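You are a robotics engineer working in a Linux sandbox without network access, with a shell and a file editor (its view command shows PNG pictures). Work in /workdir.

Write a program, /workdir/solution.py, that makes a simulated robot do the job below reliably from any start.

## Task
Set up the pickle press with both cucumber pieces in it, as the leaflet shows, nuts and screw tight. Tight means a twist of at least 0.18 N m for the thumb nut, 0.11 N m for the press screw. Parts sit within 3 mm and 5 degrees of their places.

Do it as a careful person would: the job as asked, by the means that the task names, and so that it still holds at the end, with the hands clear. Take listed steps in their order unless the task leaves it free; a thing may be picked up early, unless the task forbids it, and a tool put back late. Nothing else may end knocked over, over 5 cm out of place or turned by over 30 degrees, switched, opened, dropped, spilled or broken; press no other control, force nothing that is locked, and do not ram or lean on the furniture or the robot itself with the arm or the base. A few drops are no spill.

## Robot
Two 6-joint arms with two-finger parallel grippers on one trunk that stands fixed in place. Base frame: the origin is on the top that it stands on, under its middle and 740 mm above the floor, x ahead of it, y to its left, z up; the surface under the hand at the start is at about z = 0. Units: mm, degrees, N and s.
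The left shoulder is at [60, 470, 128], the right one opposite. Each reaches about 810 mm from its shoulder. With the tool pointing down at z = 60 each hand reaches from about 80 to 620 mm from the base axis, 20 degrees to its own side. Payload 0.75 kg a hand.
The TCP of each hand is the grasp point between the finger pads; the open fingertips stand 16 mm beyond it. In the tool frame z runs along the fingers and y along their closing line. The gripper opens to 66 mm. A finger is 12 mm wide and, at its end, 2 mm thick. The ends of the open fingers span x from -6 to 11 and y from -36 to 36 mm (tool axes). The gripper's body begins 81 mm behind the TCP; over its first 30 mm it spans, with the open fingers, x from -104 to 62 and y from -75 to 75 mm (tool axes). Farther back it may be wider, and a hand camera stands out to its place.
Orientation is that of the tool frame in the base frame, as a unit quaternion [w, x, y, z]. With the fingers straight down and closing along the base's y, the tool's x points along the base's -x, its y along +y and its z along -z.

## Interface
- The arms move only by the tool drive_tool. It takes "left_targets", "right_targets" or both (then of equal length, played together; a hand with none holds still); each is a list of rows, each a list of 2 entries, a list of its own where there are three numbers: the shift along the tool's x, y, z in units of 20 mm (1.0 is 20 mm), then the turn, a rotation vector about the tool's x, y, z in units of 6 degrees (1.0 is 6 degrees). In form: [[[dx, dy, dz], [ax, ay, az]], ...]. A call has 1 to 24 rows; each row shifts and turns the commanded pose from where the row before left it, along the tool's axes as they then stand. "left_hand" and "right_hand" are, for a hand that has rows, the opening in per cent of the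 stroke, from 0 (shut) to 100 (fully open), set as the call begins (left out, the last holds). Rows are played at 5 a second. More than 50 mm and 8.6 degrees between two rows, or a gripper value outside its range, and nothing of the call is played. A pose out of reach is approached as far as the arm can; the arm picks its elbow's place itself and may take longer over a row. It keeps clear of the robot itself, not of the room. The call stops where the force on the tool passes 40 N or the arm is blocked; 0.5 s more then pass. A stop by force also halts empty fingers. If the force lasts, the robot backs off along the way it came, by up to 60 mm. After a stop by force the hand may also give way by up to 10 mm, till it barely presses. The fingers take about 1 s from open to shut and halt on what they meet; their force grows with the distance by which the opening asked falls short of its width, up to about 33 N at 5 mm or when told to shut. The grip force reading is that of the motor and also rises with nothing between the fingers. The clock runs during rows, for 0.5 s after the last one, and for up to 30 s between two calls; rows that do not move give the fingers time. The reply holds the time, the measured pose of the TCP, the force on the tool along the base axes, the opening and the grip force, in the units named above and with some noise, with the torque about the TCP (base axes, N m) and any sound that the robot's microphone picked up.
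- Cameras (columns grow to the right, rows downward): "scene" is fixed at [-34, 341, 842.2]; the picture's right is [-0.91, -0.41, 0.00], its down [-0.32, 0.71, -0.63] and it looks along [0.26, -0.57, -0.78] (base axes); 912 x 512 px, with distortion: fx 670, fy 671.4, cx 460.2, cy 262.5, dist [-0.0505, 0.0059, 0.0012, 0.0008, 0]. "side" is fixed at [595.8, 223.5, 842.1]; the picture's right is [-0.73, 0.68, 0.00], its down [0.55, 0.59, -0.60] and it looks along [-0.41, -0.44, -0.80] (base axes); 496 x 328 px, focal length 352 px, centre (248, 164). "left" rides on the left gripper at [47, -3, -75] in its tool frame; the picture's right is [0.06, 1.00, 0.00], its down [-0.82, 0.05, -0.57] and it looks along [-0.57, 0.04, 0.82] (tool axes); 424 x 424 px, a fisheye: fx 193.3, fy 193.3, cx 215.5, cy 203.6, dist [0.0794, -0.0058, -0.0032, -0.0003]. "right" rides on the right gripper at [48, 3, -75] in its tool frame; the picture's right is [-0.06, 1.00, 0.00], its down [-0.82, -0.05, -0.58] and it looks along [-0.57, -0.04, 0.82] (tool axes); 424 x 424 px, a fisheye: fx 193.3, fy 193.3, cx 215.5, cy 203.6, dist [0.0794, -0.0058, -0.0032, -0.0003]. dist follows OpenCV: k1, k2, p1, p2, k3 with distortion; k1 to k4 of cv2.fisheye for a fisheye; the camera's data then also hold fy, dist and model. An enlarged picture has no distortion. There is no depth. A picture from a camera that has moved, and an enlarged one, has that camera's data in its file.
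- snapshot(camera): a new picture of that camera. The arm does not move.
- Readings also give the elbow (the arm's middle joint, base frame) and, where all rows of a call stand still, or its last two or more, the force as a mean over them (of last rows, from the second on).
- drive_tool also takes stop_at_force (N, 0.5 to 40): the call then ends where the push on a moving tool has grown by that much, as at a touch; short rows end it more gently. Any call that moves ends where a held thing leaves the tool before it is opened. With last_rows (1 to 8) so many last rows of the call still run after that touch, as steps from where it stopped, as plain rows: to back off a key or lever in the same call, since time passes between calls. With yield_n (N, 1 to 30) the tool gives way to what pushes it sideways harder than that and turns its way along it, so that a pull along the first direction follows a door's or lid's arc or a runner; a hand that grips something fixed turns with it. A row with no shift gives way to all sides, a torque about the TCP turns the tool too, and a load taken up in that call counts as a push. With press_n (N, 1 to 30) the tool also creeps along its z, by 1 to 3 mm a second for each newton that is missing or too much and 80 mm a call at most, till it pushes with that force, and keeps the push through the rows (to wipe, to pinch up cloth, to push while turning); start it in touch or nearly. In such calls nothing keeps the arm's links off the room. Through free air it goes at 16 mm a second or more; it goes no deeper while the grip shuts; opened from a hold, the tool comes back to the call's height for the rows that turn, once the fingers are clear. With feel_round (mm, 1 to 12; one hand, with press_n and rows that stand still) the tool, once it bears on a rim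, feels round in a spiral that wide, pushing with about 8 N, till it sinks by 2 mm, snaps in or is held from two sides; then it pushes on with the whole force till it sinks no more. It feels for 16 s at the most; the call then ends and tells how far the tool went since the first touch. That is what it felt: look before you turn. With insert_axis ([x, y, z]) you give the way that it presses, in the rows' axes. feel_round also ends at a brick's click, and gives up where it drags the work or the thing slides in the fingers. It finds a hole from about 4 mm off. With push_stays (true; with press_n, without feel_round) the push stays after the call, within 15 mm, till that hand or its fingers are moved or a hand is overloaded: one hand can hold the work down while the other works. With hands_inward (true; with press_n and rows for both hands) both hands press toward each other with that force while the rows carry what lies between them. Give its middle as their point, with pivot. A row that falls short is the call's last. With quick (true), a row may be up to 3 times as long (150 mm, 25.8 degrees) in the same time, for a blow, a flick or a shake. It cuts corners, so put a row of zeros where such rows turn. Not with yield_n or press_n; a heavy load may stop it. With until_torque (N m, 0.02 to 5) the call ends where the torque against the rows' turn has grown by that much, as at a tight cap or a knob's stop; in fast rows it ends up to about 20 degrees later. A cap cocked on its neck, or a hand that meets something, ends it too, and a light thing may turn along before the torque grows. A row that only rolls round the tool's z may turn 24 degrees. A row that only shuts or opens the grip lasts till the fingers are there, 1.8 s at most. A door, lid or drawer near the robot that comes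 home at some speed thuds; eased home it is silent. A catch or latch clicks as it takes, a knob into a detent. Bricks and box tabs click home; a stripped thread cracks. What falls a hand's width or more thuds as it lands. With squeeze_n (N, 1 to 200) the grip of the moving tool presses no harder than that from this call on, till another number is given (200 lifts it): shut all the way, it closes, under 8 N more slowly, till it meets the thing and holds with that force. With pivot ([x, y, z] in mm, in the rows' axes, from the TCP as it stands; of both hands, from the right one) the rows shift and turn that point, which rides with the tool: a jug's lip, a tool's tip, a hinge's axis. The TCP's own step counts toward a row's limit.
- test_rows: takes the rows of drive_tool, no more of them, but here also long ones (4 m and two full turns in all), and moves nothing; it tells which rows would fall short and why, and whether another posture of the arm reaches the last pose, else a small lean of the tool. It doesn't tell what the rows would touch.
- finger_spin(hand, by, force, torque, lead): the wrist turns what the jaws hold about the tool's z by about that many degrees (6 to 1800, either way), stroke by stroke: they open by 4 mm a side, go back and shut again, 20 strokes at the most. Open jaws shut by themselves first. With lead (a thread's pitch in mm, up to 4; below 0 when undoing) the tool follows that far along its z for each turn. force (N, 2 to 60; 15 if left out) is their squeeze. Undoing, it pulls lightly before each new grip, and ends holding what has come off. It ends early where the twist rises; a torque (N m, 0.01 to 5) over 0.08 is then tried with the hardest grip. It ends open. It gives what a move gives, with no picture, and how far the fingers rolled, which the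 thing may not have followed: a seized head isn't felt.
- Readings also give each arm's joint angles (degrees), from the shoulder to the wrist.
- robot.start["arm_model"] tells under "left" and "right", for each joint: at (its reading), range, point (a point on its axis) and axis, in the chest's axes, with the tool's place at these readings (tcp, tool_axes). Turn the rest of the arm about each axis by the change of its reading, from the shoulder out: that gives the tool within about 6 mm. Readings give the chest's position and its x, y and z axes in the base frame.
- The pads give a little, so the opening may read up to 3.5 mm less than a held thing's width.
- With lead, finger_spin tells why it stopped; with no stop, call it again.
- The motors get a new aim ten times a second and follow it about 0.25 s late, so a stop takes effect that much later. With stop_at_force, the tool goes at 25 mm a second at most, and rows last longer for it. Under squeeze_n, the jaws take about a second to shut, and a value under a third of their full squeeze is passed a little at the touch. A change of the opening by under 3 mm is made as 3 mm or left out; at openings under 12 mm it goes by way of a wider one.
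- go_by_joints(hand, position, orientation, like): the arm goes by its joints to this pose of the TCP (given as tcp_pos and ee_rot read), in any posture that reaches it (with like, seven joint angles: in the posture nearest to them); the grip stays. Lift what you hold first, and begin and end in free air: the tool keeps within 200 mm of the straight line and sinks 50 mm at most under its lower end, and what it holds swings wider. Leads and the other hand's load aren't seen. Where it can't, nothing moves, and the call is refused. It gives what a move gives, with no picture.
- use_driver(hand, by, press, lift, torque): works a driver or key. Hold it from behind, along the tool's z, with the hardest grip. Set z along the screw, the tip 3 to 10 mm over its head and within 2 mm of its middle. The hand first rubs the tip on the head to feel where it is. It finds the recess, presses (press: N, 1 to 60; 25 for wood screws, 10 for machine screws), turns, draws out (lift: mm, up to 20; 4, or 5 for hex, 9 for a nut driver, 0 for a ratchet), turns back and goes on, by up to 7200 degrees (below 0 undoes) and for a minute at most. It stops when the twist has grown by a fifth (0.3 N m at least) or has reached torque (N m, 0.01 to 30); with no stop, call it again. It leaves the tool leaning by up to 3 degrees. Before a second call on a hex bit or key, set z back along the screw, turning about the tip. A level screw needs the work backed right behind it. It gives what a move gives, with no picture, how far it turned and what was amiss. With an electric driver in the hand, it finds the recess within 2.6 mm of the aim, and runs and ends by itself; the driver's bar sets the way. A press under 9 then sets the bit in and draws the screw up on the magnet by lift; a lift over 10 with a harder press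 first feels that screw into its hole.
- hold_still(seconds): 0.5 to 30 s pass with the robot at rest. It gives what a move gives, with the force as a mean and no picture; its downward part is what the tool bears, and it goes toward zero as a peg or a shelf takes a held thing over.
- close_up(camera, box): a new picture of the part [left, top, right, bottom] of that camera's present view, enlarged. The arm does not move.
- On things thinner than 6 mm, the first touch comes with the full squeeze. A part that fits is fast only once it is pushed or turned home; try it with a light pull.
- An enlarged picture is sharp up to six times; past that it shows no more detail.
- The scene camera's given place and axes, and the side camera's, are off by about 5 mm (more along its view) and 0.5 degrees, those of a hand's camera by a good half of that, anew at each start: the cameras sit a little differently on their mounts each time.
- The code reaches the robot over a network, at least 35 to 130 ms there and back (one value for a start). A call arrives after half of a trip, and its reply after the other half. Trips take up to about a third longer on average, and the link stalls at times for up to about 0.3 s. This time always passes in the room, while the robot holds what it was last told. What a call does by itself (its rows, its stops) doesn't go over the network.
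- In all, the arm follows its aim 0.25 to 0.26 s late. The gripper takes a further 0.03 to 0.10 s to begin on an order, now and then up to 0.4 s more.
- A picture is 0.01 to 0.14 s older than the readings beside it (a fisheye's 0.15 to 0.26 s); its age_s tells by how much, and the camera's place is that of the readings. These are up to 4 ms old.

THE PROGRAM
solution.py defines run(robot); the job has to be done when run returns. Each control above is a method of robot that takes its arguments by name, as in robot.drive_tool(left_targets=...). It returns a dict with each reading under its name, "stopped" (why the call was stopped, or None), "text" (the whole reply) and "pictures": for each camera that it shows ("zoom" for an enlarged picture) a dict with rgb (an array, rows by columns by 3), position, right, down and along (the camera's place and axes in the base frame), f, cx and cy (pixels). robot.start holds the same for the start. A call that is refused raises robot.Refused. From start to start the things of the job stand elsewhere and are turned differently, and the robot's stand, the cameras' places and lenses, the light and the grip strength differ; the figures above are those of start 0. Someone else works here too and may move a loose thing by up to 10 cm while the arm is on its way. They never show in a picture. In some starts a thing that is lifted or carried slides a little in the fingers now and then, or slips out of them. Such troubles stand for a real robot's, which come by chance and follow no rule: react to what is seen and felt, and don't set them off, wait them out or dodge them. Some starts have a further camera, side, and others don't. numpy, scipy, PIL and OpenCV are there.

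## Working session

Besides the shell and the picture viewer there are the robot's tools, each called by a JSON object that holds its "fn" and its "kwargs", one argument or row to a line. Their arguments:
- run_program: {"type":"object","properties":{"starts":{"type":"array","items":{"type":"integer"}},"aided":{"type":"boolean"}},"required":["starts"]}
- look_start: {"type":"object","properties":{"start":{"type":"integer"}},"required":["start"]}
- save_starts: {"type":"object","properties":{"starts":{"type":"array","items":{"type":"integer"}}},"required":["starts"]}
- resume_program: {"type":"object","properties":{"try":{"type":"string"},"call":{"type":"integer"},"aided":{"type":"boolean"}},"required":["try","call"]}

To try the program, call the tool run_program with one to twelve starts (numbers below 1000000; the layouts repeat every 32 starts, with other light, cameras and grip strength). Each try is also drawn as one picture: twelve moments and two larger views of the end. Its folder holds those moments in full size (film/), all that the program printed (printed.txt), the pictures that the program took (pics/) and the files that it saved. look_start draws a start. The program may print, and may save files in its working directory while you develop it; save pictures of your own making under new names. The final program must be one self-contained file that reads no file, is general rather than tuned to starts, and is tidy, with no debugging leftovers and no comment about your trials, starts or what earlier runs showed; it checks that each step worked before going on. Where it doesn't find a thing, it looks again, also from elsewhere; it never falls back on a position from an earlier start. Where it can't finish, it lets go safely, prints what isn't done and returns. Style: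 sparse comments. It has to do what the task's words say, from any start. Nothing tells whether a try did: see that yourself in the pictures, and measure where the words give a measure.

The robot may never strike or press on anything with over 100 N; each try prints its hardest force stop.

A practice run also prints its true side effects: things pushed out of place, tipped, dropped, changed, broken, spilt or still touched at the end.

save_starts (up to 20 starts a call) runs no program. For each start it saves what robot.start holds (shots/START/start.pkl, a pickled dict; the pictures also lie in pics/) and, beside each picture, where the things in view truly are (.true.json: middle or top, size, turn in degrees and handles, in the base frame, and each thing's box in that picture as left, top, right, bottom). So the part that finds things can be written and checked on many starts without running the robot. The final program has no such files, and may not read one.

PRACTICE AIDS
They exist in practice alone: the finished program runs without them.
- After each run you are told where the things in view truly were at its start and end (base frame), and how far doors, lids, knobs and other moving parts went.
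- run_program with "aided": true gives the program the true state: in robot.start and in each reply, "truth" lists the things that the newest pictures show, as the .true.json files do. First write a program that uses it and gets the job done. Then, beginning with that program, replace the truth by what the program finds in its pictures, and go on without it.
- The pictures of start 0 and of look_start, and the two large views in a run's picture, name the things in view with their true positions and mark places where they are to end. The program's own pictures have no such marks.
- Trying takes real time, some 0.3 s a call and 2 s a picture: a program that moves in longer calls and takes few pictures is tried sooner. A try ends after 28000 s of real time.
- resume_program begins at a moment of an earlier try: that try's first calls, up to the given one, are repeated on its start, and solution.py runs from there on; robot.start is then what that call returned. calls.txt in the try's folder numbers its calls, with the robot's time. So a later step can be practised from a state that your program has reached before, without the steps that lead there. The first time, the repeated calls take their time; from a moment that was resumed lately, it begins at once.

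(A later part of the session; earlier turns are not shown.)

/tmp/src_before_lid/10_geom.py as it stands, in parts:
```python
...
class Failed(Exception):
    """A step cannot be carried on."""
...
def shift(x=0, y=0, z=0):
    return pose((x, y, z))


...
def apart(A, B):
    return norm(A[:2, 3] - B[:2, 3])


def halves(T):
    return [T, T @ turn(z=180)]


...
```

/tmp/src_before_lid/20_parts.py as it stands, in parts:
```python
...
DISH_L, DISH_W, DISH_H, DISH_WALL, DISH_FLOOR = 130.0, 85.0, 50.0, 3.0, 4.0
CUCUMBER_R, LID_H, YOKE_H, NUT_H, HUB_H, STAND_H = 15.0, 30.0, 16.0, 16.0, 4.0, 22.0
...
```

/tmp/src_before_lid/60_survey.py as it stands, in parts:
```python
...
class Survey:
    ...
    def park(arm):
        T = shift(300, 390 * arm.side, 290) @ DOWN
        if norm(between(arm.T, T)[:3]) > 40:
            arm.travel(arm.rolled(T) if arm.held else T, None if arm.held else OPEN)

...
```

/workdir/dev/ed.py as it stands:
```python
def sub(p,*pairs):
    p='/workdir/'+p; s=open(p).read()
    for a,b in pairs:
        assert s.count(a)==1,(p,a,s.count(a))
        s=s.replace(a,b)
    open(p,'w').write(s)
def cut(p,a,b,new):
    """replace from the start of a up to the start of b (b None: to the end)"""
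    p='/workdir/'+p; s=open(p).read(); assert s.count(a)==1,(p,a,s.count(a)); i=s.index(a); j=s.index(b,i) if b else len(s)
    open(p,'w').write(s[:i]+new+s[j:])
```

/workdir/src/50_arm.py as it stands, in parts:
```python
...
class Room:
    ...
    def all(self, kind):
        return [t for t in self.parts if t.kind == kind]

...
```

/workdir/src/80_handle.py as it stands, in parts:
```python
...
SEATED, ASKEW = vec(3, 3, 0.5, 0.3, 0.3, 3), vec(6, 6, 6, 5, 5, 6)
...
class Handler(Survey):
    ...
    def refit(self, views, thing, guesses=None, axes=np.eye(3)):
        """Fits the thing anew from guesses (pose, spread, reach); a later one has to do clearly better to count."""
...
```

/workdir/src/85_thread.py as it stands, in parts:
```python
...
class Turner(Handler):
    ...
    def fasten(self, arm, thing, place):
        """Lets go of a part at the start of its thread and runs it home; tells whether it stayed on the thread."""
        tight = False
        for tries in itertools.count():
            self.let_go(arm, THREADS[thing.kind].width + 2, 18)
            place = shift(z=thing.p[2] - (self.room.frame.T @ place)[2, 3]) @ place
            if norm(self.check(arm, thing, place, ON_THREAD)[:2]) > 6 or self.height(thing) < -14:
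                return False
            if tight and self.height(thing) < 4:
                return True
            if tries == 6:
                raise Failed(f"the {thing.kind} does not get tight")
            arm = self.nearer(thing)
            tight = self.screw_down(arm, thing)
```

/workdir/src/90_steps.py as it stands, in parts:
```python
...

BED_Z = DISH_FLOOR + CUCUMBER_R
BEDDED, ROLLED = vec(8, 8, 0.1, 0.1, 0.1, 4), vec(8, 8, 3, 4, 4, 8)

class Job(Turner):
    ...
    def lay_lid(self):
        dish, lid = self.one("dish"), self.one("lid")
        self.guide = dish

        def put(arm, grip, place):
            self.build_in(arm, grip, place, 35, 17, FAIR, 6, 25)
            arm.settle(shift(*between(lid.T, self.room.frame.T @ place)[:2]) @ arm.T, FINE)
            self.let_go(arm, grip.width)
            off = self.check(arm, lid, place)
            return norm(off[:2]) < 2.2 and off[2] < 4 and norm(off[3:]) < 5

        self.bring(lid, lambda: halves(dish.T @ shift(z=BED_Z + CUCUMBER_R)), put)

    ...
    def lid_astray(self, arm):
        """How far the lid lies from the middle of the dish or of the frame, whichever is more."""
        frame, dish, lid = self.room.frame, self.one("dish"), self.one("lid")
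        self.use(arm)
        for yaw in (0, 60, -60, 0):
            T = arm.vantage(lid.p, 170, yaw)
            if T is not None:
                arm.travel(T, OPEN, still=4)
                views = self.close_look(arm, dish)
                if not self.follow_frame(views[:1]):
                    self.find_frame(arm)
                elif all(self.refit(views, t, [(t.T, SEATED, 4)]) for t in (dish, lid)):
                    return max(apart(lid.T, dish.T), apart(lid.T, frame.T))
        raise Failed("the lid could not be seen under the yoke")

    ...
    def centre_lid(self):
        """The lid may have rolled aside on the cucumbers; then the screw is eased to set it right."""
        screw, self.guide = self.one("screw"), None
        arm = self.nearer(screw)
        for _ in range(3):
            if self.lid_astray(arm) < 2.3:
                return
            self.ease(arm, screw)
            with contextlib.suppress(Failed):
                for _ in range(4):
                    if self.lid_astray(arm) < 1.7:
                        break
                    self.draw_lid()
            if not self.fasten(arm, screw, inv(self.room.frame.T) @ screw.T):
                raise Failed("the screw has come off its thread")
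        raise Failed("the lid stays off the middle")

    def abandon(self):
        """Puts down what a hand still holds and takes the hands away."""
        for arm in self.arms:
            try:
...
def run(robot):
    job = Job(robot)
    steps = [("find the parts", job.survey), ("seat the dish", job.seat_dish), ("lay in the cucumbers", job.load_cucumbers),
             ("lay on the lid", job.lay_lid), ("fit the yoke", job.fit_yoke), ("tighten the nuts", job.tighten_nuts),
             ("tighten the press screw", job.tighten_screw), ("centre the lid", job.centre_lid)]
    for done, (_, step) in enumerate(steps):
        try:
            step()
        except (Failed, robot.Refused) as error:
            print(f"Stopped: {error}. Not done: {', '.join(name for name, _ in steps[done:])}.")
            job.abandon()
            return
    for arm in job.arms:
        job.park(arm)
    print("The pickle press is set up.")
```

```bash
cd /workdir; cat src/60_survey.py; sed -n 1,60p src/10_geom.py
```

```text
# ---------------------------------------------------------------- getting to know the table

WANTED = (("cucumber", 2), ("board", 1), ("screw", 1), ("yoke", 1), ("lid", 1), ("stand", 1), ("nut", 2), ("dish", 1),
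          ("cartridge", 1))
BYSTANDERS = ("board", "stand", "cartridge")
# Places to look at (x, y toward the arm's own side, the hand's turn) so that the whole table is seen.
LOOKOUTS = ((370, 430, 50), (310, 300, -30), (180, 290, 0), (150, 140, -30), (330, 130, 20))
MORE_LOOKOUTS = ((260, 420, -40), (470, 330, 0), (480, 170, -40), (430, 40, 30), (270, 30, -40), (260, 190, 60), (90, 220, 40))


class Survey:
    """Finds the parts, and with them how each arm and camera truly lies."""

    def __init__(self, robot):
        self.robot, self.room = robot, Room()
        self.arms = [Arm(robot, name, self.room) for name in ("right", "left")]
        self.views = []

    @staticmethod
    def look_round(arm, lookouts):
        views = []
        for x, y, yaw in lookouts:
            T = arm.vantage(vec(x, y * arm.side, 0), 270, -yaw * arm.side)
            if T is not None:
                arm.travel(T, OPEN, still=4)
                views.append(arm.look())
        return views

    @staticmethod
    def park(arm):
        T = shift(300, 390 * arm.side, 290) @ DOWN
        if norm(between(arm.T, T)[:3]) > 40:
            arm.travel(arm.rolled(T) if arm.held else T, None if arm.held else OPEN)

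    @staticmethod
    def locate_camera(arm, views):
        """Takes the camera's place on the hand from where the open fingers show."""
        rig, shifts = arm.rig, []
        for view in views:
            fingers = Fingers(view)
            fit([view], [fingers], (10, 6, 3, 1.5, 1))
            shifts += [(inv(view.tool) @ fingers.T)[:3, 3]] * (fingers.support > 0.75)
        if not shifts:
            raise Failed(f"the {arm.name} hand's camera does not show the fingers")
        rig.x[8:11] -= np.median(shifts, 0)
        rig.mean[8:11], rig.sigma[8:11] = rig.x[8:11], 0.2
        for view in views:
            view.place()
            view.mask = view.hand_mask(view.tool, view.width)

    def sight_frame(self, view):
        area = around(self.room.frame.p, 220) if self.room.frame else TABLE
        for score, x, y, yaw in candidates("frame", [view], (), area, 0, 2):
            frame = Thing("frame", flat(x, y, 0, yaw), vec(30, 30, 20, 5, 5, 20))
            fit([view], [frame], (20, 12, 6, 3, 2))
            if score > 0.5 and frame.support > 0.8 and frame.seen > 110:
                return frame
        return None

    def add_frame_view(self, view):
        """Lays the view onto the frame, then lets the arm's figures take up the difference."""
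        seen, room = self.sight_frame(view), self.room
        if seen is None:
            return False
        if room.frame is None:
            room.frame = Thing("frame", flat(*seen.p[:2], 0, heading(seen.T[:3, 0])))
            room.parts.append(room.frame)
        view.lay_onto(room.frame, nearest(halves(seen.T), room.frame.T))
        self.views.append(view)
        fit(self.views, [room.frame], (3, 2), calibrate=True)
        return True

    def calibrate(self, arm):
        spare = self.look_round(arm, LOOKOUTS)
        self.locate_camera(arm, spare)
        if not (self.room.frame or any(map(self.add_frame_view, spare))):
            raise Failed("the press frame was not found")
        good = 0
        for yaw, sway, distance in ((0, 0, 250), (65, 16, 230), (-65, -16, 230), (-20, 20, 210), (20, -20, 270),
                                    (90, 0, 260), (-90, 0, 260), (0, 0, 300)):
            T = arm.vantage(self.room.frame.p, distance, yaw, sway)
            if T is not None and good < 5 and T[2, 3] > 170:
                arm.travel(T, still=4)
                good += self.add_frame_view(arm.look())
        if good < 3:
            raise Failed(f"the {arm.name} hand's camera did not get a clear view of the frame")
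        self.park(arm)
        return [v for v in spare if v not in self.views]

    def identify(self):
        """Adds the things that the views show; returns the kinds that the job needs and still lacks."""
        room = self.room
        for kind, count in WANTED:
            for _ in range(count - len(room.all(kind))):
                room.parts += find(kind, self.views, room.parts, count=3)[:1]
        return [kind for kind, count in WANTED if len(room.all(kind)) < count and kind not in BYSTANDERS]

    def survey(self):
        for arm in self.arms:
            self.park(arm)
        spare = [view for arm in self.arms for view in self.calibrate(arm)]
        for view in spare:
            view.place()
        self.views += spare
        room, lacking = self.room, self.identify()
        for arm in self.arms:
            if lacking:
                self.views += self.look_round(arm, MORE_LOOKOUTS)
                self.park(arm)
                lacking = self.identify()
        if lacking:
            raise Failed(f"the {lacking[0]} was not found")
        marks = [t for t in room.parts if t.kind in ("frame", "dish", "lid", "yoke", "stand", "cucumber") and t.support > 0.5]
        fit(self.views, marks, (6, 3, 2, 1.5), room.parts, calibrate=True)
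        for thing in room.without(*marks):
            fit(best_views(self.views, thing, 4), [thing], (6, 3, 2), room.parts)
        self.views, room.home = [], room.frame.p.copy()
"""Assembles the pickle press: dish, cucumbers, lid, yoke, thumb nuts, press screw.

Poses are 4 x 4 matrices in the base frame; lengths are in mm, angles in degrees.
"""
import contextlib
import itertools
from collections import namedtuple
from functools import lru_cache

import cv2
import numpy as np
from scipy.spatial.transform import Rotation

norm, inv = np.linalg.norm, np.linalg.inv


class Failed(Exception):
    """A step cannot be carried on."""


class Retry(Exception):
    """The part is not where it was thought to be; its step begins again."""


# ---------------------------------------------------------------- geometry

def vec(*v):
    return np.array(v, float)


def unit(v):
    return v / (norm(v, axis=-1, keepdims=True) + 1e-12)


def pose(p=(0, 0, 0), R=None):
    T = np.eye(4)
    T[:3, 3] = p
    if R is not None:
        T[:3, :3] = R
    return T


def shift(x=0, y=0, z=0):
    return pose((x, y, z))


def turn(x=0, y=0, z=0):
    return pose(R=cv2.Rodrigues(np.radians(vec(x, y, z)))[0])


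def apply(T, P):
    return np.asarray(P, float) @ T[:3, :3].T + T[:3, 3]


def rotvec(R):
    return np.degrees(Rotation.from_matrix(R[:3, :3]).as_rotvec())


def nudge(T, twist):
    """T moved by twist[:3] and turned about its own origin by twist[3:], both in base axes."""
```

```bash
cd /workdir; PYTHONPATH=dev python3 - <<'E'
from ed import *
sub('src/90_steps.py',
('''BED_Z = DISH_FLOOR + CUCUMBER_R
''','''BED_Z, LID_Z = DISH_FLOOR + CUCUMBER_R, DISH_FLOOR + 2 * CUCUMBER_R
'''),
('halves(dish.T @ shift(z=BED_Z + CUCUMBER_R))','halves(dish.T @ shift(z=LID_Z))'),
('''                elif all(self.refit(views, t, [(t.T, SEATED, 4)]) for t in (dish, lid)):
                    return max(apart(lid.T, dish.T), apart(lid.T, frame.T))
''','''                elif self.refit(views, dish, [(dish.T, SEATED, 4)]):
                    spots = (0, 0), (2, 2), (2, -2), (-2, 2), (-2, -2)
                    if self.refit(views, lid, [(dish.T @ shift(x, y, LID_Z), SEATED, 3) for x, y in spots]):
                        return max(apart(lid.T, dish.T), apart(lid.T, frame.T))
'''),
('''        for _ in range(3):
            if self.lid_astray(arm) < 2.3:
                return
''','''        for tries in itertools.count():
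            if self.lid_astray(arm) < 1.9 + 0.25 * tries:
                return
            if tries == 3:
                raise Failed("the lid stays off the middle")
'''),
('self.lid_astray(arm) < 1.7','self.lid_astray(arm) < 1.5'),
('''                raise Failed("the screw has come off its thread")
        raise Failed("the lid stays off the middle")
''','''                raise Failed("the screw has come off its thread")

    def clear_hands(self):
        for arm in self.arms:
            self.park(arm)
'''),
('''("centre the lid", job.centre_lid)]''','''("centre the lid", job.centre_lid),
             ("take the hands away", job.clear_hands)]'''),
('except (Failed, robot.Refused) as error:','except Exception as error:'),
('''    for arm in job.arms:
        job.park(arm)
    print("The''','''    print("The'''))
E
sed -n '/def lid_astray/,$p' src/90_steps.py; python3 dev/build.py
```

```text
    def lid_astray(self, arm):
        """How far the lid lies from the middle of the dish or of the frame, whichever is more."""
        frame, dish, lid = self.room.frame, self.one("dish"), self.one("lid")
        self.use(arm)
        for yaw in (0, 60, -60, 0):
            T = arm.vantage(lid.p, 170, yaw)
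            if T is not None:
                arm.travel(T, OPEN, still=4)
                views = self.close_look(arm, dish)
                if not self.follow_frame(views[:1]):
                    self.find_frame(arm)
                elif self.refit(views, dish, [(dish.T, SEATED, 4)]):
                    spots = (0, 0), (2, 2), (2, -2), (-2, 2), (-2, -2)
                    if self.refit(views, lid, [(dish.T @ shift(x, y, LID_Z), SEATED, 3) for x, y in spots]):
                        return max(apart(lid.T, dish.T), apart(lid.T, frame.T))
        raise Failed("the lid could not be seen under the yoke")

    def draw_lid(self):
        """The fingertips, astride the yoke, bear on the lid and draw it to the middle."""
        dish, lid = self.one("dish"), self.one("lid")
        poses = [(cost, pinch(x, 0, 8, flip, lean)) for x in (-42, -34, 34, 42) for flip in (0, 180) for lean, cost in LEANS]
        arm, G = self.easiest(lid.T, poses, 54, [lid])
        arm.travel(arm.within_reach(lid.T @ shift(z=HOVER + 15) @ G), 54, still=4)
        self.follow_frame([arm.look()])
        T, way = lid.T @ G, ((dish.p + self.room.frame.p) / 2 - lid.p) * (1, 1, 0)
        arm.go(shift(z=8) @ T, pace=15)
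        arm.settle(shift(z=4) @ T, FAIR)
        arm.slide(T, way)
        arm.lift(HOVER + 15, pace=15, learn=False)
        lid.T = pose(way) @ lid.T

    def centre_lid(self):
        """The lid may have rolled aside on the cucumbers; then the screw is eased to set it right."""
        screw, self.guide = self.one("screw"), None
        arm = self.nearer(screw)
        for tries in itertools.count():
            if self.lid_astray(arm) < 1.9 + 0.25 * tries:
                return
            if tries == 3:
                raise Failed("the lid stays off the middle")
            self.ease(arm, screw)
            with contextlib.suppress(Failed):
                for _ in range(4):
                    if self.lid_astray(arm) < 1.5:
                        break
                    self.draw_lid()
            if not self.fasten(arm, screw, inv(self.room.frame.T) @ screw.T):
                raise Failed("the screw has come off its thread")

    def clear_hands(self):
        for arm in self.arms:
            self.park(arm)

    def abandon(self):
        """Puts down what a hand still holds and takes the hands away."""
        for arm in self.arms:
            try:
                if arm.held:
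                    self.put_down(arm, arm.grip)
                arm.held = None
                arm.fingers(OPEN)
                arm.go(arm.within_reach(arm.T @ shift(z=-30)), learn=False)
                self.park(arm)
            except (Failed, Retry, self.robot.Refused) as error:
                print(f"The {arm.name} hand could not be taken away: {error}.")


def run(robot):
    job = Job(robot)
    steps = [("find the parts", job.survey), ("seat the dish", job.seat_dish), ("lay in the cucumbers", job.load_cucumbers),
             ("lay on the lid", job.lay_lid), ("fit the yoke", job.fit_yoke), ("tighten the nuts", job.tighten_nuts),
             ("tighten the press screw", job.tighten_screw), ("centre the lid", job.centre_lid),
             ("take the hands away", job.clear_hands)]
    for done, (_, step) in enumerate(steps):
        try:
            step()
        except Exception as error:
            print(f"Stopped: {error}. Not done: {', '.join(name for name, _ in steps[done:])}.")
            job.abandon()
            return
    print("The pickle press is set up.")
2037 lines
```

{"fn": "run_program", "kwargs": {
  "starts": [160,161,162,163,164,165,166,167,168,169,170,171]
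}}

```text
start 160: the program ran to its end; ended at 847 s after 517 calls; force stops 0; side effects: none; picture: runs/060_start160/film.png
truly, at the start (base frame, mm): enamel dish middle [412.0, 57.0, 25.0], turned 92.0 degrees; cucumber piece middle [198.0, -187.0, 15.0], turned -81.0 degrees; cucumber piece middle [219.0, -11.0, 21.0], turned -105.0 degrees; drop lid middle [370.0, -448.0, 15.0], turned 161.0 degrees; yoke bar middle [269.0, -195.0, 8.0], turned -83.0 degrees; thumb nut middle [164.0, -303.0, 8.0], turned -12.0 degrees; thumb nut middle [148.0, -366.0, 8.0], turned 79.0 degrees; press screw middle [388.0, -335.0, 21.0], turned -5.0 degrees; lock knob middle [355.0, 420.0, 159.0], turned -90.0 degrees; filter housing middle [355.0, 420.0, 87.0], turned 90.0 degrees; stained cartridge middle [355.0, 420.0, 70.0], turned 90.0 degrees; leaflet middle [614.0, 450.0, 133.0], turned -90.0 degrees; screw stand middle [300.0, -348.0, 11.0], turned -90.0 degrees; steel tray middle [335.0, 610.0, 14.0], turned -90.0 degrees; new cartridge middle [335.0, 250.0, 38.0], turned 90.0 degrees; press frame middle [395.0, -170.0, 62.0], turned -90.0 degrees
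truly, at the end (base frame, mm): enamel dish middle [386.0, -171.0, 47.0], turned 90.0 degrees; cucumber piece middle [409.0, -172.0, 41.0], turned -89.0 degrees; cucumber piece middle [361.0, -174.0, 41.0], turned -90.0 degrees; drop lid middle [385.0, -170.0, 71.0], turned -89.0 degrees; yoke bar middle [386.0, -170.0, 100.0], turned -90.0 degrees; thumb nut middle [387.0, -260.0, 116.0], turned -54.0 degrees; thumb nut middle [386.0, -80.0, 116.0], turned 20.0 degrees; press screw middle [386.0, -170.0, 117.0], turned -135.0 degrees; lock knob middle [355.0, 420.0, 159.0], turned -90.0 degrees; filter housing middle [355.0, 420.0, 87.0], turned 90.0 degrees; stained cartridge middle [355.0, 420.0, 70.0], turned 90.0 degrees; screw stand middle [300.0, -348.0, 11.0], turned -90.0 degrees; new cartridge middle [335.0, 250.0, 38.0], turned 90.0 degrees; press frame middle [386.0, -170.0, 62.0], turned -90.0 degrees; leaflet middle [614.0, 450.0, 133.0], turned -90.0 degrees; leaflet middle [582.0, -160.0, 133.0], turned -92.0 degrees

start 161: the program ran to its end; ended at 821 s after 485 calls; force stops 0; side effects: none; picture: runs/060_start161/film.png
truly, at the start (base frame, mm): enamel dish middle [323.0, 177.0, 25.0], turned -119.0 degrees; cucumber piece middle [42.0, 169.0, 18.0], turned -164.0 degrees; cucumber piece middle [152.0, 192.0, 22.0], turned -39.0 degrees; drop lid middle [340.0, -340.0, 15.0], turned -84.0 degrees; yoke bar middle [126.0, 14.0, 8.0], turned 65.0 degrees; thumb nut middle [158.0, -370.0, 8.0], turned -143.0 degrees; thumb nut middle [13.0, -309.0, 8.0], turned -44.0 degrees; press screw middle [79.0, -168.0, 21.0], turned -45.0 degrees; new cartridge middle [235.0, 350.0, 38.0], turned 90.0 degrees; leaflet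 middle [517.0, -62.0, 133.0], turned -91.0 degrees; lock knob middle [255.0, 520.0, 159.0], turned -117.0 degrees; screw stand middle [200.0, -248.0, 11.0], turned -90.0 degrees; bamboo board middle [133.0, 215.0, 5.0], turned -53.0 degrees; leaflet middle [514.0, 550.0, 133.0], turned -90.0 degrees; filter housing middle [256.0, 521.0, 87.0], turned 107.0 degrees; press frame middle [295.0, -70.0, 62.0], turned -90.0 degrees
truly, at the end (base frame, mm): enamel dish middle [297.0, -67.0, 47.0], turned -90.0 degrees; cucumber piece middle [274.0, -70.0, 41.0], turned -90.0 degrees; cucumber piece middle [321.0, -64.0, 41.0], turned -90.0 degrees; drop lid middle [298.0, -66.0, 71.0], turned -90.0 degrees; yoke bar middle [299.0, -65.0, 100.0], turned 90.0 degrees; thumb nut middle [298.0, 24.0, 116.0], turned -151.0 degrees; thumb nut middle [298.0, -156.0, 116.0], turned -64.0 degrees; press screw middle [299.0, -65.0, 117.0], turned -88.0 degrees; lock knob middle [255.0, 520.0, 159.0], turned -117.0 degrees; filter housing middle [256.0, 521.0, 87.0], turned 107.0 degrees; stained cartridge middle [255.0, 520.0, 70.0], turned 90.0 degrees; new cartridge middle [235.0, 350.0, 38.0], turned 90.0 degrees; screw stand middle [200.0, -248.0, 11.0], turned -90.0 degrees; leaflet middle [514.0, 550.0, 133.0], turned -90.0 degrees; bamboo board middle [132.0, 216.0, 5.0], turned -52.0 degrees; press frame middle [298.0, -66.0, 62.0], turned -90.0 degrees

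start 162: the program ran to its end; ended at 762 s after 472 calls; force stops 0; side effects: none; picture: runs/060_start162/film.png
truly, at the start (base frame, mm): enamel dish middle [359.0, 136.0, 25.0], turned -88.0 degrees; cucumber piece middle [26.0, 130.0, 15.0], turned 152.0 degrees; cucumber piece middle [293.0, 252.0, 15.0], turned -162.0 degrees; drop lid middle [425.0, -290.0, 15.0], turned -7.0 degrees; yoke bar middle [222.0, -81.0, 8.0], turned -78.0 degrees; thumb nut middle [103.0, -110.0, 8.0], turned -40.0 degrees; thumb nut middle [233.0, -362.0, 8.0], turned -5.0 degrees; press screw middle [147.0, -254.0, 21.0], turned 162.0 degrees; leaflet middle [549.0, 14.0, 133.0], turned -86.0 degrees; bamboo board middle [225.0, 145.0, 5.0], turned -90.0 degrees; press frame middle [345.0, -70.0, 62.0], turned -90.0 degrees; screw stand middle [250.0, -248.0, 11.0], turned -90.0 degrees; new cartridge middle [285.0, 350.0, 38.0], turned 90.0 degrees; lock knob middle [305.0, 520.0, 159.0], turned -90.0 degrees; sealing collar middle [305.0, 520.0, 116.0], turned -90.0 degrees; filter housing middle [305.0, 520.0, 87.0], turned 90.0 degrees
truly, at the end (base frame, mm): enamel dish middle [343.0, -68.0, 47.0], turned -91.0 degrees; cucumber piece middle [319.0, -64.0, 41.0], turned 89.0 degrees; cucumber piece middle [366.0, -65.0, 41.0], turned 89.0 degrees; drop lid middle [343.0, -68.0, 71.0], turned -90.0 degrees; yoke bar middle [342.0, -68.0, 100.0], turned -91.0 degrees; thumb nut middle [345.0, 23.0, 116.0], turned -17.0 degrees; thumb nut middle [341.0, -157.0, 116.0], turned -75.0 degrees; press screw middle [342.0, -68.0, 117.0], turned -54.0 degrees; lock knob middle [305.0, 520.0, 159.0], turned -90.0 degrees; filter housing middle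 [305.0, 520.0, 87.0], turned 90.0 degrees; new cartridge middle [285.0, 350.0, 38.0], turned 90.0 degrees; stained cartridge middle [305.0, 520.0, 70.0], turned 90.0 degrees; screw stand middle [250.0, -248.0, 11.0], turned -90.0 degrees; leaflet middle [564.0, 550.0, 133.0], turned -90.0 degrees; bamboo board middle [225.0, 145.0, 5.0], turned -90.0 degrees; press frame middle [343.0, -67.0, 62.0], turned -91.0 degrees

start 163: the program ran to its end; ended at 822 s after 482 calls; force stops 0; side effects: none; picture: runs/060_start163/film.png
truly, at the start (base frame, mm): enamel dish middle [447.0, 219.0, 25.0], turned 10.0 degrees; cucumber piece middle [245.0, 263.0, 15.0], turned -2.0 degrees; cucumber piece middle [350.0, 110.0, 15.0], turned 171.0 degrees; drop lid middle [298.0, -360.0, 15.0], turned 17.0 degrees; yoke bar middle [235.0, -72.0, 8.0], turned -89.0 degrees; thumb nut middle [133.0, -34.0, 8.0], turned 127.0 degrees; thumb nut middle [104.0, -342.0, 8.0], turned 60.0 degrees; press screw middle [128.0, -222.0, 21.0], turned 118.0 degrees; press frame middle [345.0, -70.0, 62.0], turned -90.0 degrees; screw stand middle [250.0, -248.0, 11.0], turned -90.0 degrees; bamboo board middle [225.0, 145.0, 5.0], turned -90.0 degrees; leaflet middle [552.0, -112.0, 133.0], turned -90.0 degrees; new cartridge middle [285.0, 350.0, 38.0], turned 90.0 degrees; lock knob middle [305.0, 520.0, 159.0], turned -90.0 degrees; filter housing middle [305.0, 520.0, 87.0], turned 90.0 degrees; stained cartridge middle [305.0, 520.0, 70.0], turned 90.0 degrees
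truly, at the end (base frame, mm): enamel dish middle [347.0, -61.0, 47.0], turned -90.0 degrees; cucumber piece middle [372.0, -56.0, 41.0], turned -90.0 degrees; cucumber piece middle [324.0, -58.0, 41.0], turned 90.0 degrees; drop lid middle [348.0, -61.0, 71.0], turned 91.0 degrees; yoke bar middle [347.0, -60.0, 100.0], turned -90.0 degrees; thumb nut middle [347.0, 30.0, 116.0], turned 152.0 degrees; thumb nut middle [347.0, -150.0, 116.0], turned 40.0 degrees; press screw middle [347.0, -60.0, 117.0], turned -166.0 degrees; lock knob middle [305.0, 520.0, 159.0], turned -90.0 degrees; filter housing middle [305.0, 520.0, 87.0], turned 90.0 degrees; stained cartridge middle [305.0, 520.0, 70.0], turned 90.0 degrees; new cartridge middle [285.0, 350.0, 38.0], turned 90.0 degrees; screw stand middle [250.0, -248.0, 11.0], turned -90.0 degrees; leaflet middle [563.0, 550.0, 133.0], turned -90.0 degrees; bamboo board middle [225.0, 145.0, 5.0], turned -90.0 degrees; leaflet middle [552.0, -112.0, 133.0], turned -90.0 degrees

start 164: the program ran to its end; ended at 774 s after 487 calls; force stops 0; side effects: none; picture: runs/060_start164/film.png
truly, at the start (base frame, mm): enamel dish middle [419.0, 180.0, 25.0], turned -105.0 degrees; cucumber piece middle [124.0, 195.0, 15.0], turned -19.0 degrees; cucumber piece middle [140.0, 22.0, 15.0], turned 1.0 degrees; drop lid middle [406.0, -305.0, 15.0], turned 77.0 degrees; yoke bar middle [169.0, -270.0, 8.0], turned -91.0 degrees; thumb nut middle [288.0, -329.0, 8.0], turned 16.0 degrees; thumb nut middle [226.0, -117.0, 8.0], turned -148.0 degrees; press screw middle [129.0, -75.0, 21.0], turned 155.0 degrees; screw stand middle [300.0, -248.0, 11.0], turned -90.0 degrees; bamboo board middle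 [275.0, 145.0, 5.0], turned -90.0 degrees; press frame middle [395.0, -70.0, 62.0], turned -90.0 degrees; leaflet middle [614.0, -70.0, 133.0], turned -90.0 degrees; new cartridge middle [335.0, 350.0, 38.0], turned 90.0 degrees
truly, at the end (base frame, mm): enamel dish middle [395.0, -61.0, 47.0], turned -91.0 degrees; cucumber piece middle [419.0, -55.0, 41.0], turned -91.0 degrees; cucumber piece middle [370.0, -58.0, 41.0], turned 89.0 degrees; drop lid middle [396.0, -61.0, 71.0], turned 89.0 degrees; yoke bar middle [395.0, -60.0, 100.0], turned -91.0 degrees; thumb nut middle [394.0, -150.0, 116.0], turned -8.0 degrees; thumb nut middle [397.0, 29.0, 116.0], turned 165.0 degrees; press screw middle [395.0, -60.0, 117.0], turned -47.0 degrees; lock knob middle [355.0, 520.0, 159.0], turned -90.0 degrees; filter housing middle [355.0, 520.0, 87.0], turned 90.0 degrees; new cartridge middle [335.0, 350.0, 38.0], turned 90.0 degrees; stained cartridge middle [355.0, 520.0, 70.0], turned 90.0 degrees; screw stand middle [300.0, -248.0, 11.0], turned -90.0 degrees; bamboo board middle [275.0, 145.0, 5.0], turned -90.0 degrees; leaflet middle [613.0, 550.0, 133.0], turned -90.0 degrees; steel tray middle [335.0, 710.0, 14.0], turned -90.0 degrees

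start 165: the program ran to its end; ended at 765 s after 461 calls; force stops 0; side effects: none; picture: runs/060_start165/film.png
truly, at the start (base frame, mm): enamel dish middle [410.0, 156.0, 25.0], turned 107.0 degrees; cucumber piece middle [94.0, 45.0, 15.0], turned 126.0 degrees; cucumber piece middle [284.0, 94.0, 21.0], turned -75.0 degrees; drop lid middle [410.0, -412.0, 15.0], turned -34.0 degrees; yoke bar middle [243.0, -107.0, 8.0], turned -102.0 degrees; thumb nut middle [168.0, -105.0, 8.0], turned 65.0 degrees; thumb nut middle [80.0, -204.0, 8.0], turned -10.0 degrees; press screw middle [192.0, -330.0, 21.0], turned 123.0 degrees; press frame middle [395.0, -120.0, 62.0], turned -90.0 degrees; bamboo board middle [254.0, 86.0, 5.0], turned -75.0 degrees; screw stand middle [300.0, -298.0, 11.0], turned -90.0 degrees; new cartridge middle [335.0, 300.0, 38.0], turned 90.0 degrees; leaflet middle [609.0, -51.0, 133.0], turned -92.0 degrees; lock knob middle [355.0, 470.0, 159.0], turned -90.0 degrees; sealing collar middle [355.0, 470.0, 116.0], turned -90.0 degrees; filter housing middle [355.0, 470.0, 87.0], turned 90.0 degrees
truly, at the end (base frame, mm): enamel dish middle [388.0, -123.0, 47.0], turned 92.0 degrees; cucumber piece middle [409.0, -124.0, 41.0], turned 92.0 degrees; cucumber piece middle [371.0, -126.0, 41.0], turned -89.0 degrees; drop lid middle [387.0, -123.0, 71.0], turned 91.0 degrees; yoke bar middle [388.0, -122.0, 100.0], turned -89.0 degrees; thumb nut middle [390.0, -212.0, 116.0], turned 4.0 degrees; thumb nut middle [385.0, -32.0, 116.0], turned -74.0 degrees; press screw middle [388.0, -122.0, 117.0], turned 176.0 degrees; lock knob middle [355.0, 470.0, 159.0], turned -90.0 degrees; filter housing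 middle [355.0, 470.0, 87.0], turned 90.0 degrees; stained cartridge middle [355.0, 470.0, 70.0], turned 90.0 degrees; new cartridge middle [335.0, 300.0, 38.0], turned 90.0 degrees; screw stand middle [300.0, -298.0, 11.0], turned -90.0 degrees; leaflet middle [614.0, 500.0, 133.0], turned -90.0 degrees; steel tray middle [335.0, 660.0, 14.0], turned -90.0 degrees; press frame middle [388.0, -122.0, 62.0], turned -88.0 degrees

start 166: the program ran to its end; ended at 726 s after 448 calls; force stops 0; side effects: none; picture: runs/060_start166/film.png
truly, at the start (base frame, mm): enamel dish middle [426.0, 114.0, 25.0], turned -89.0 degrees; cucumber piece middle [201.0, 192.0, 19.0], turned 96.0 degrees; cucumber piece middle [119.0, 44.0, 15.0], turned -121.0 degrees; drop lid middle [244.0, -466.0, 15.0], turned -161.0 degrees; yoke bar middle [224.0, -151.0, 8.0], turned -90.0 degrees; thumb nut middle [161.0, -117.0, 8.0], turned 104.0 degrees; thumb nut middle [149.0, -205.0, 8.0], turned 44.0 degrees; press screw middle [82.0, -301.0, 21.0], turned 115.0 degrees; bamboo board middle [256.0, 103.0, 5.0], turned -96.0 degrees; press frame middle [345.0, -120.0, 62.0], turned -90.0 degrees; new cartridge middle [285.0, 300.0, 38.0], turned 90.0 degrees; screw stand middle [250.0, -298.0, 11.0], turned -90.0 degrees; leaflet middle [547.0, -192.0, 133.0], turned -95.0 degrees; lock knob middle [305.0, 470.0, 159.0], turned -90.0 degrees; filter housing middle [305.0, 470.0, 87.0], turned 90.0 degrees; stained cartridge middle [305.0, 470.0, 70.0], turned 90.0 degrees
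truly, at the end (base frame, mm): enamel dish middle [337.0, -118.0, 47.0], turned -89.0 degrees; cucumber piece middle [359.0, -114.0, 41.0], turned -89.0 degrees; cucumber piece middle [312.0, -117.0, 41.0], turned -89.0 degrees; drop lid middle [337.0, -118.0, 71.0], turned -89.0 degrees; yoke bar middle [337.0, -118.0, 100.0], turned -89.0 degrees; thumb nut middle [334.0, -29.0, 116.0], turned 130.0 degrees; thumb nut middle [338.0, -209.0, 116.0], turned -31.0 degrees; press screw middle [337.0, -118.0, 117.0], turned -152.0 degrees; lock knob middle [305.0, 470.0, 159.0], turned -90.0 degrees; filter housing middle [305.0, 470.0, 87.0], turned 90.0 degrees; stained cartridge middle [305.0, 470.0, 70.0], turned 90.0 degrees; new cartridge middle [285.0, 300.0, 38.0], turned 90.0 degrees; screw stand middle [250.0, -298.0, 11.0], turned -90.0 degrees; leaflet middle [564.0, 500.0, 133.0], turned -90.0 degrees; leaflet middle [547.0, -192.0, 133.0], turned -95.0 degrees; press frame middle [336.0, -119.0, 62.0], turned -89.0 degrees

start 167: the program ran to its end; ended at 864 s after 547 calls; force stops 0; side effects: none; picture: runs/060_start167/film.png
truly, at the start (base frame, mm): enamel dish middle [374.0, 112.0, 25.0], turned 168.0 degrees; cucumber piece middle [84.0, 113.0, 15.0], turned -48.0 degrees; cucumber piece middle [393.0, 231.0, 15.0], turned 29.0 degrees; drop lid middle [365.0, -265.0, 15.0], turned 78.0 degrees; yoke bar middle [231.0, -49.0, 8.0], turned -90.0 degrees; thumb nut middle [240.0, -388.0, 8.0], turned 120.0 degrees; thumb nut middle [358.0, -385.0, 8.0], turned 117.0 degrees; press screw middle [135.0, -154.0, 21.0], turned 85.0 degrees; screw stand middle [250.0, -248.0, 11.0], turned -90.0 degrees; press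 frame middle [345.0, -70.0, 62.0], turned -90.0 degrees; bamboo board middle [225.0, 145.0, 5.0], turned -90.0 degrees; leaflet middle [560.0, -54.0, 133.0], turned -90.0 degrees; new cartridge middle [285.0, 350.0, 38.0], turned 90.0 degrees; lock knob middle [305.0, 520.0, 159.0], turned -90.0 degrees; sealing collar middle [305.0, 520.0, 116.0], turned -90.0 degrees; filter housing middle [305.0, 520.0, 87.0], turned 90.0 degrees
truly, at the end (base frame, mm): enamel dish middle [346.0, -58.0, 47.0], turned -89.0 degrees; cucumber piece middle [371.0, -56.0, 41.0], turned -89.0 degrees; cucumber piece middle [322.0, -58.0, 41.0], turned -89.0 degrees; drop lid middle [347.0, -58.0, 71.0], turned 91.0 degrees; yoke bar middle [347.0, -57.0, 100.0], turned -89.0 degrees; thumb nut middle [348.0, -147.0, 116.0], turned 110.0 degrees; thumb nut middle [345.0, 33.0, 116.0], turned 47.0 degrees; press screw middle [347.0, -57.0, 117.0], turned -57.0 degrees; lock knob middle [305.0, 520.0, 159.0], turned -90.0 degrees; filter housing middle [305.0, 520.0, 87.0], turned 90.0 degrees; stained cartridge middle [305.0, 520.0, 70.0], turned 90.0 degrees; new cartridge middle [285.0, 350.0, 38.0], turned 90.0 degrees; screw stand middle [250.0, -248.0, 11.0], turned -90.0 degrees; leaflet middle [564.0, 550.0, 133.0], turned -90.0 degrees; bamboo board middle [225.0, 145.0, 5.0], turned -90.0 degrees; press frame middle [346.0, -57.0, 62.0], turned -89.0 degrees

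start 168: the program ran to its end; ended at 761 s after 475 calls; force stops 0; side effects: none; picture: runs/060_start168/film.png
truly, at the start (base frame, mm): enamel dish middle [368.0, 158.0, 25.0], turned -91.0 degrees; cucumber piece middle [146.0, -24.0, 15.0], turned -86.0 degrees; cucumber piece middle [120.0, 158.0, 21.0], turned 94.0 degrees; drop lid middle [428.0, -347.0, 15.0], turned -34.0 degrees; yoke bar middle [97.0, -253.0, 8.0], turned 75.0 degrees; thumb nut middle [329.0, -390.0, 8.0], turned -5.0 degrees; thumb nut middle [204.0, -138.0, 8.0], turned 122.0 degrees; press screw middle [228.0, -25.0, 21.0], turned -110.0 degrees; screw stand middle [250.0, -248.0, 11.0], turned -90.0 degrees; press frame middle [345.0, -70.0, 62.0], turned -90.0 degrees; new cartridge middle [285.0, 350.0, 38.0], turned 90.0 degrees; bamboo board middle [124.0, 114.0, 5.0], turned -82.0 degrees; leaflet middle [555.0, -53.0, 133.0], turned -90.0 degrees; lock knob middle [305.0, 520.0, 159.0], turned -90.0 degrees; filter housing middle [305.0, 520.0, 87.0], turned 90.0 degrees; stained cartridge middle [305.0, 520.0, 70.0], turned 90.0 degrees
truly, at the end (base frame, mm): enamel dish middle [346.0, -68.0, 47.0], turned -90.0 degrees; cucumber piece middle [370.0, -66.0, 41.0], turned -90.0 degrees; cucumber piece middle [327.0, -62.0, 41.0], turned 89.0 degrees; drop lid middle [345.0, -68.0, 71.0], turned 90.0 degrees; yoke bar middle [347.0, -66.0, 100.0], turned 89.0 degrees; thumb nut middle [347.0, 23.0, 116.0], turned 36.0 degrees; thumb nut middle [345.0, -157.0, 116.0], turned 68.0 degrees; press screw middle [347.0, -66.0, 117.0], turned 59.0 degrees; lock knob middle [305.0, 520.0, 159.0], turned -90.0 degrees; filter housing middle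 [305.0, 520.0, 87.0], turned 90.0 degrees; stained cartridge middle [305.0, 520.0, 70.0], turned 90.0 degrees; new cartridge middle [285.0, 350.0, 38.0], turned 90.0 degrees; screw stand middle [250.0, -248.0, 11.0], turned -90.0 degrees; leaflet middle [563.0, 550.0, 133.0], turned -90.0 degrees; steel tray middle [285.0, 710.0, 14.0], turned -90.0 degrees; press frame middle [346.0, -67.0, 62.0], turned -91.0 degrees

start 169: the program ran to its end; ended at 792 s after 488 calls; force stops 0; side effects: none; picture: runs/060_start169/film.png
truly, at the start (base frame, mm): enamel dish middle [368.0, 42.0, 25.0], turned 5.0 degrees; cucumber piece middle [183.0, -177.0, 15.0], turned -28.0 degrees; cucumber piece middle [175.0, 8.0, 21.0], turned -82.0 degrees; drop lid middle [396.0, -464.0, 15.0], turned -34.0 degrees; yoke bar middle [178.0, 172.0, 8.0], turned -1.0 degrees; thumb nut middle [231.0, -278.0, 8.0], turned 147.0 degrees; thumb nut middle [122.0, -315.0, 8.0], turned -8.0 degrees; press screw middle [239.0, -438.0, 21.0], turned 15.0 degrees; new cartridge middle [285.0, 250.0, 38.0], turned 90.0 degrees; leaflet middle [563.0, -172.0, 133.0], turned -89.0 degrees; press frame middle [345.0, -170.0, 62.0], turned -90.0 degrees; screw stand middle [250.0, -348.0, 11.0], turned -90.0 degrees; bamboo board middle [144.0, 4.0, 5.0], turned -82.0 degrees; lock knob middle [305.0, 420.0, 159.0], turned -90.0 degrees; sealing collar middle [305.0, 420.0, 116.0], turned -90.0 degrees; filter housing middle [305.0, 420.0, 87.0], turned 90.0 degrees
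truly, at the end (base frame, mm): enamel dish middle [342.0, -169.0, 47.0], turned 91.0 degrees; cucumber piece middle [365.0, -174.0, 41.0], turned -89.0 degrees; cucumber piece middle [321.0, -171.0, 41.0], turned -88.0 degrees; drop lid middle [343.0, -169.0, 71.0], turned 91.0 degrees; yoke bar middle [344.0, -170.0, 100.0], turned -89.0 degrees; thumb nut middle [345.0, -259.0, 116.0], turned 130.0 degrees; thumb nut middle [341.0, -79.0, 116.0], turned -68.0 degrees; press screw middle [344.0, -170.0, 117.0], turned -160.0 degrees; lock knob middle [305.0, 420.0, 159.0], turned -90.0 degrees; filter housing middle [305.0, 420.0, 87.0], turned 90.0 degrees; screw stand middle [250.0, -348.0, 11.0], turned -90.0 degrees; new cartridge middle [285.0, 250.0, 38.0], turned 90.0 degrees; leaflet middle [564.0, 450.0, 133.0], turned -90.0 degrees; press frame middle [343.0, -169.0, 62.0], turned -89.0 degrees; steel tray middle [285.0, 610.0, 14.0], turned -90.0 degrees; leaflet middle [563.0, -172.0, 133.0], turned -89.0 degrees

start 170: the program ran to its end; ended at 761 s after 474 calls; force stops 0; side effects: none; picture: runs/060_start170/film.png
truly, at the start (base frame, mm): enamel dish middle [415.0, 208.0, 25.0], turned -62.0 degrees; cucumber piece middle [19.0, 128.0, 15.0], turned -78.0 degrees; cucumber piece middle [269.0, 143.0, 21.0], turned -80.0 degrees; drop lid middle [369.0, -283.0, 15.0], turned 102.0 degrees; yoke bar middle [134.0, -39.0, 8.0], turned 98.0 degrees; thumb nut middle [223.0, -184.0, 8.0], turned -98.0 degrees; thumb nut middle [277.0, -338.0, 8.0], turned 71.0 degrees; press screw middle [128.0, -345.0, 21.0], turned -29.0 degrees; leaflet middle [546.0, -127.0, 133.0], turned -88.0 degrees; bamboo board middle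 [264.0, 197.0, 5.0], turned -87.0 degrees; press frame middle [345.0, -70.0, 62.0], turned -90.0 degrees; screw stand middle [250.0, -248.0, 11.0], turned -90.0 degrees; new cartridge middle [285.0, 350.0, 38.0], turned 90.0 degrees; lock knob middle [305.0, 520.0, 159.0], turned -90.0 degrees; filter housing middle [305.0, 520.0, 87.0], turned 90.0 degrees; stained cartridge middle [305.0, 520.0, 70.0], turned 90.0 degrees
truly, at the end (base frame, mm): enamel dish middle [358.0, -37.0, 47.0], turned -89.0 degrees; cucumber piece middle [336.0, -38.0, 41.0], turned -89.0 degrees; cucumber piece middle [382.0, -31.0, 41.0], turned 91.0 degrees; drop lid middle [359.0, -36.0, 71.0], turned 92.0 degrees; yoke bar middle [358.0, -37.0, 100.0], turned 91.0 degrees; thumb nut middle [357.0, 54.0, 116.0], turned -112.0 degrees; thumb nut middle [361.0, -126.0, 116.0], turned 46.0 degrees; press screw middle [358.0, -37.0, 117.0], turned -108.0 degrees; lock knob middle [305.0, 520.0, 159.0], turned -90.0 degrees; filter housing middle [305.0, 520.0, 87.0], turned 90.0 degrees; new cartridge middle [285.0, 350.0, 38.0], turned 90.0 degrees; stained cartridge middle [305.0, 520.0, 70.0], turned 90.0 degrees; screw stand middle [250.0, -248.0, 11.0], turned -90.0 degrees; bamboo board middle [264.0, 197.0, 5.0], turned -87.0 degrees; leaflet middle [564.0, 550.0, 133.0], turned -90.0 degrees; leaflet middle [546.0, -127.0, 133.0], turned -88.0 degrees

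start 171: the program ran to its end; ended at 753 s after 457 calls; force stops 0; side effects: none; picture: runs/060_start171/film.png
truly, at the start (base frame, mm): enamel dish middle [425.0, 82.0, 25.0], turned 32.0 degrees; cucumber piece middle [182.0, 195.0, 15.0], turned -25.0 degrees; cucumber piece middle [170.0, -117.0, 15.0], turned -89.0 degrees; drop lid middle [413.0, -368.0, 15.0], turned 155.0 degrees; yoke bar middle [137.0, -241.0, 8.0], turned -163.0 degrees; thumb nut middle [203.0, -351.0, 8.0], turned -143.0 degrees; thumb nut middle [480.0, -472.0, 8.0], turned -111.0 degrees; press screw middle [272.0, -124.0, 21.0], turned 42.0 degrees; lock knob middle [355.0, 420.0, 159.0], turned -90.0 degrees; filter housing middle [355.0, 420.0, 87.0], turned 90.0 degrees; stained cartridge middle [355.0, 420.0, 70.0], turned 90.0 degrees; leaflet middle [614.0, 450.0, 133.0], turned -90.0 degrees; screw stand middle [300.0, -348.0, 11.0], turned -90.0 degrees; steel tray middle [335.0, 610.0, 14.0], turned -90.0 degrees; new cartridge middle [335.0, 250.0, 38.0], turned 90.0 degrees; press frame middle [395.0, -170.0, 62.0], turned -90.0 degrees
truly, at the end (base frame, mm): enamel dish middle [387.0, -167.0, 47.0], turned 91.0 degrees; cucumber piece middle [412.0, -165.0, 41.0], turned -89.0 degrees; cucumber piece middle [366.0, -166.0, 41.0], turned -89.0 degrees; drop lid middle [388.0, -168.0, 71.0], turned 91.0 degrees; yoke bar middle [387.0, -168.0, 100.0], turned -89.0 degrees; thumb nut middle [387.0, -78.0, 116.0], turned 167.0 degrees; thumb nut middle [390.0, -258.0, 116.0], turned -161.0 degrees; press screw middle [387.0, -168.0, 117.0], turned 180.0 degrees; lock knob middle [355.0, 420.0, 159.0], turned -90.0 degrees; filter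 housing middle [355.0, 420.0, 87.0], turned 90.0 degrees; stained cartridge middle [355.0, 420.0, 70.0], turned 90.0 degrees; screw stand middle [300.0, -348.0, 11.0], turned -90.0 degrees; new cartridge middle [335.0, 250.0, 38.0], turned 90.0 degrees; press frame middle [388.0, -168.0, 62.0], turned -89.0 degrees; steel tray middle [335.0, 610.0, 14.0], turned -90.0 degrees; leaflet middle [614.0, 450.0, 133.0], turned -90.0 degrees
```

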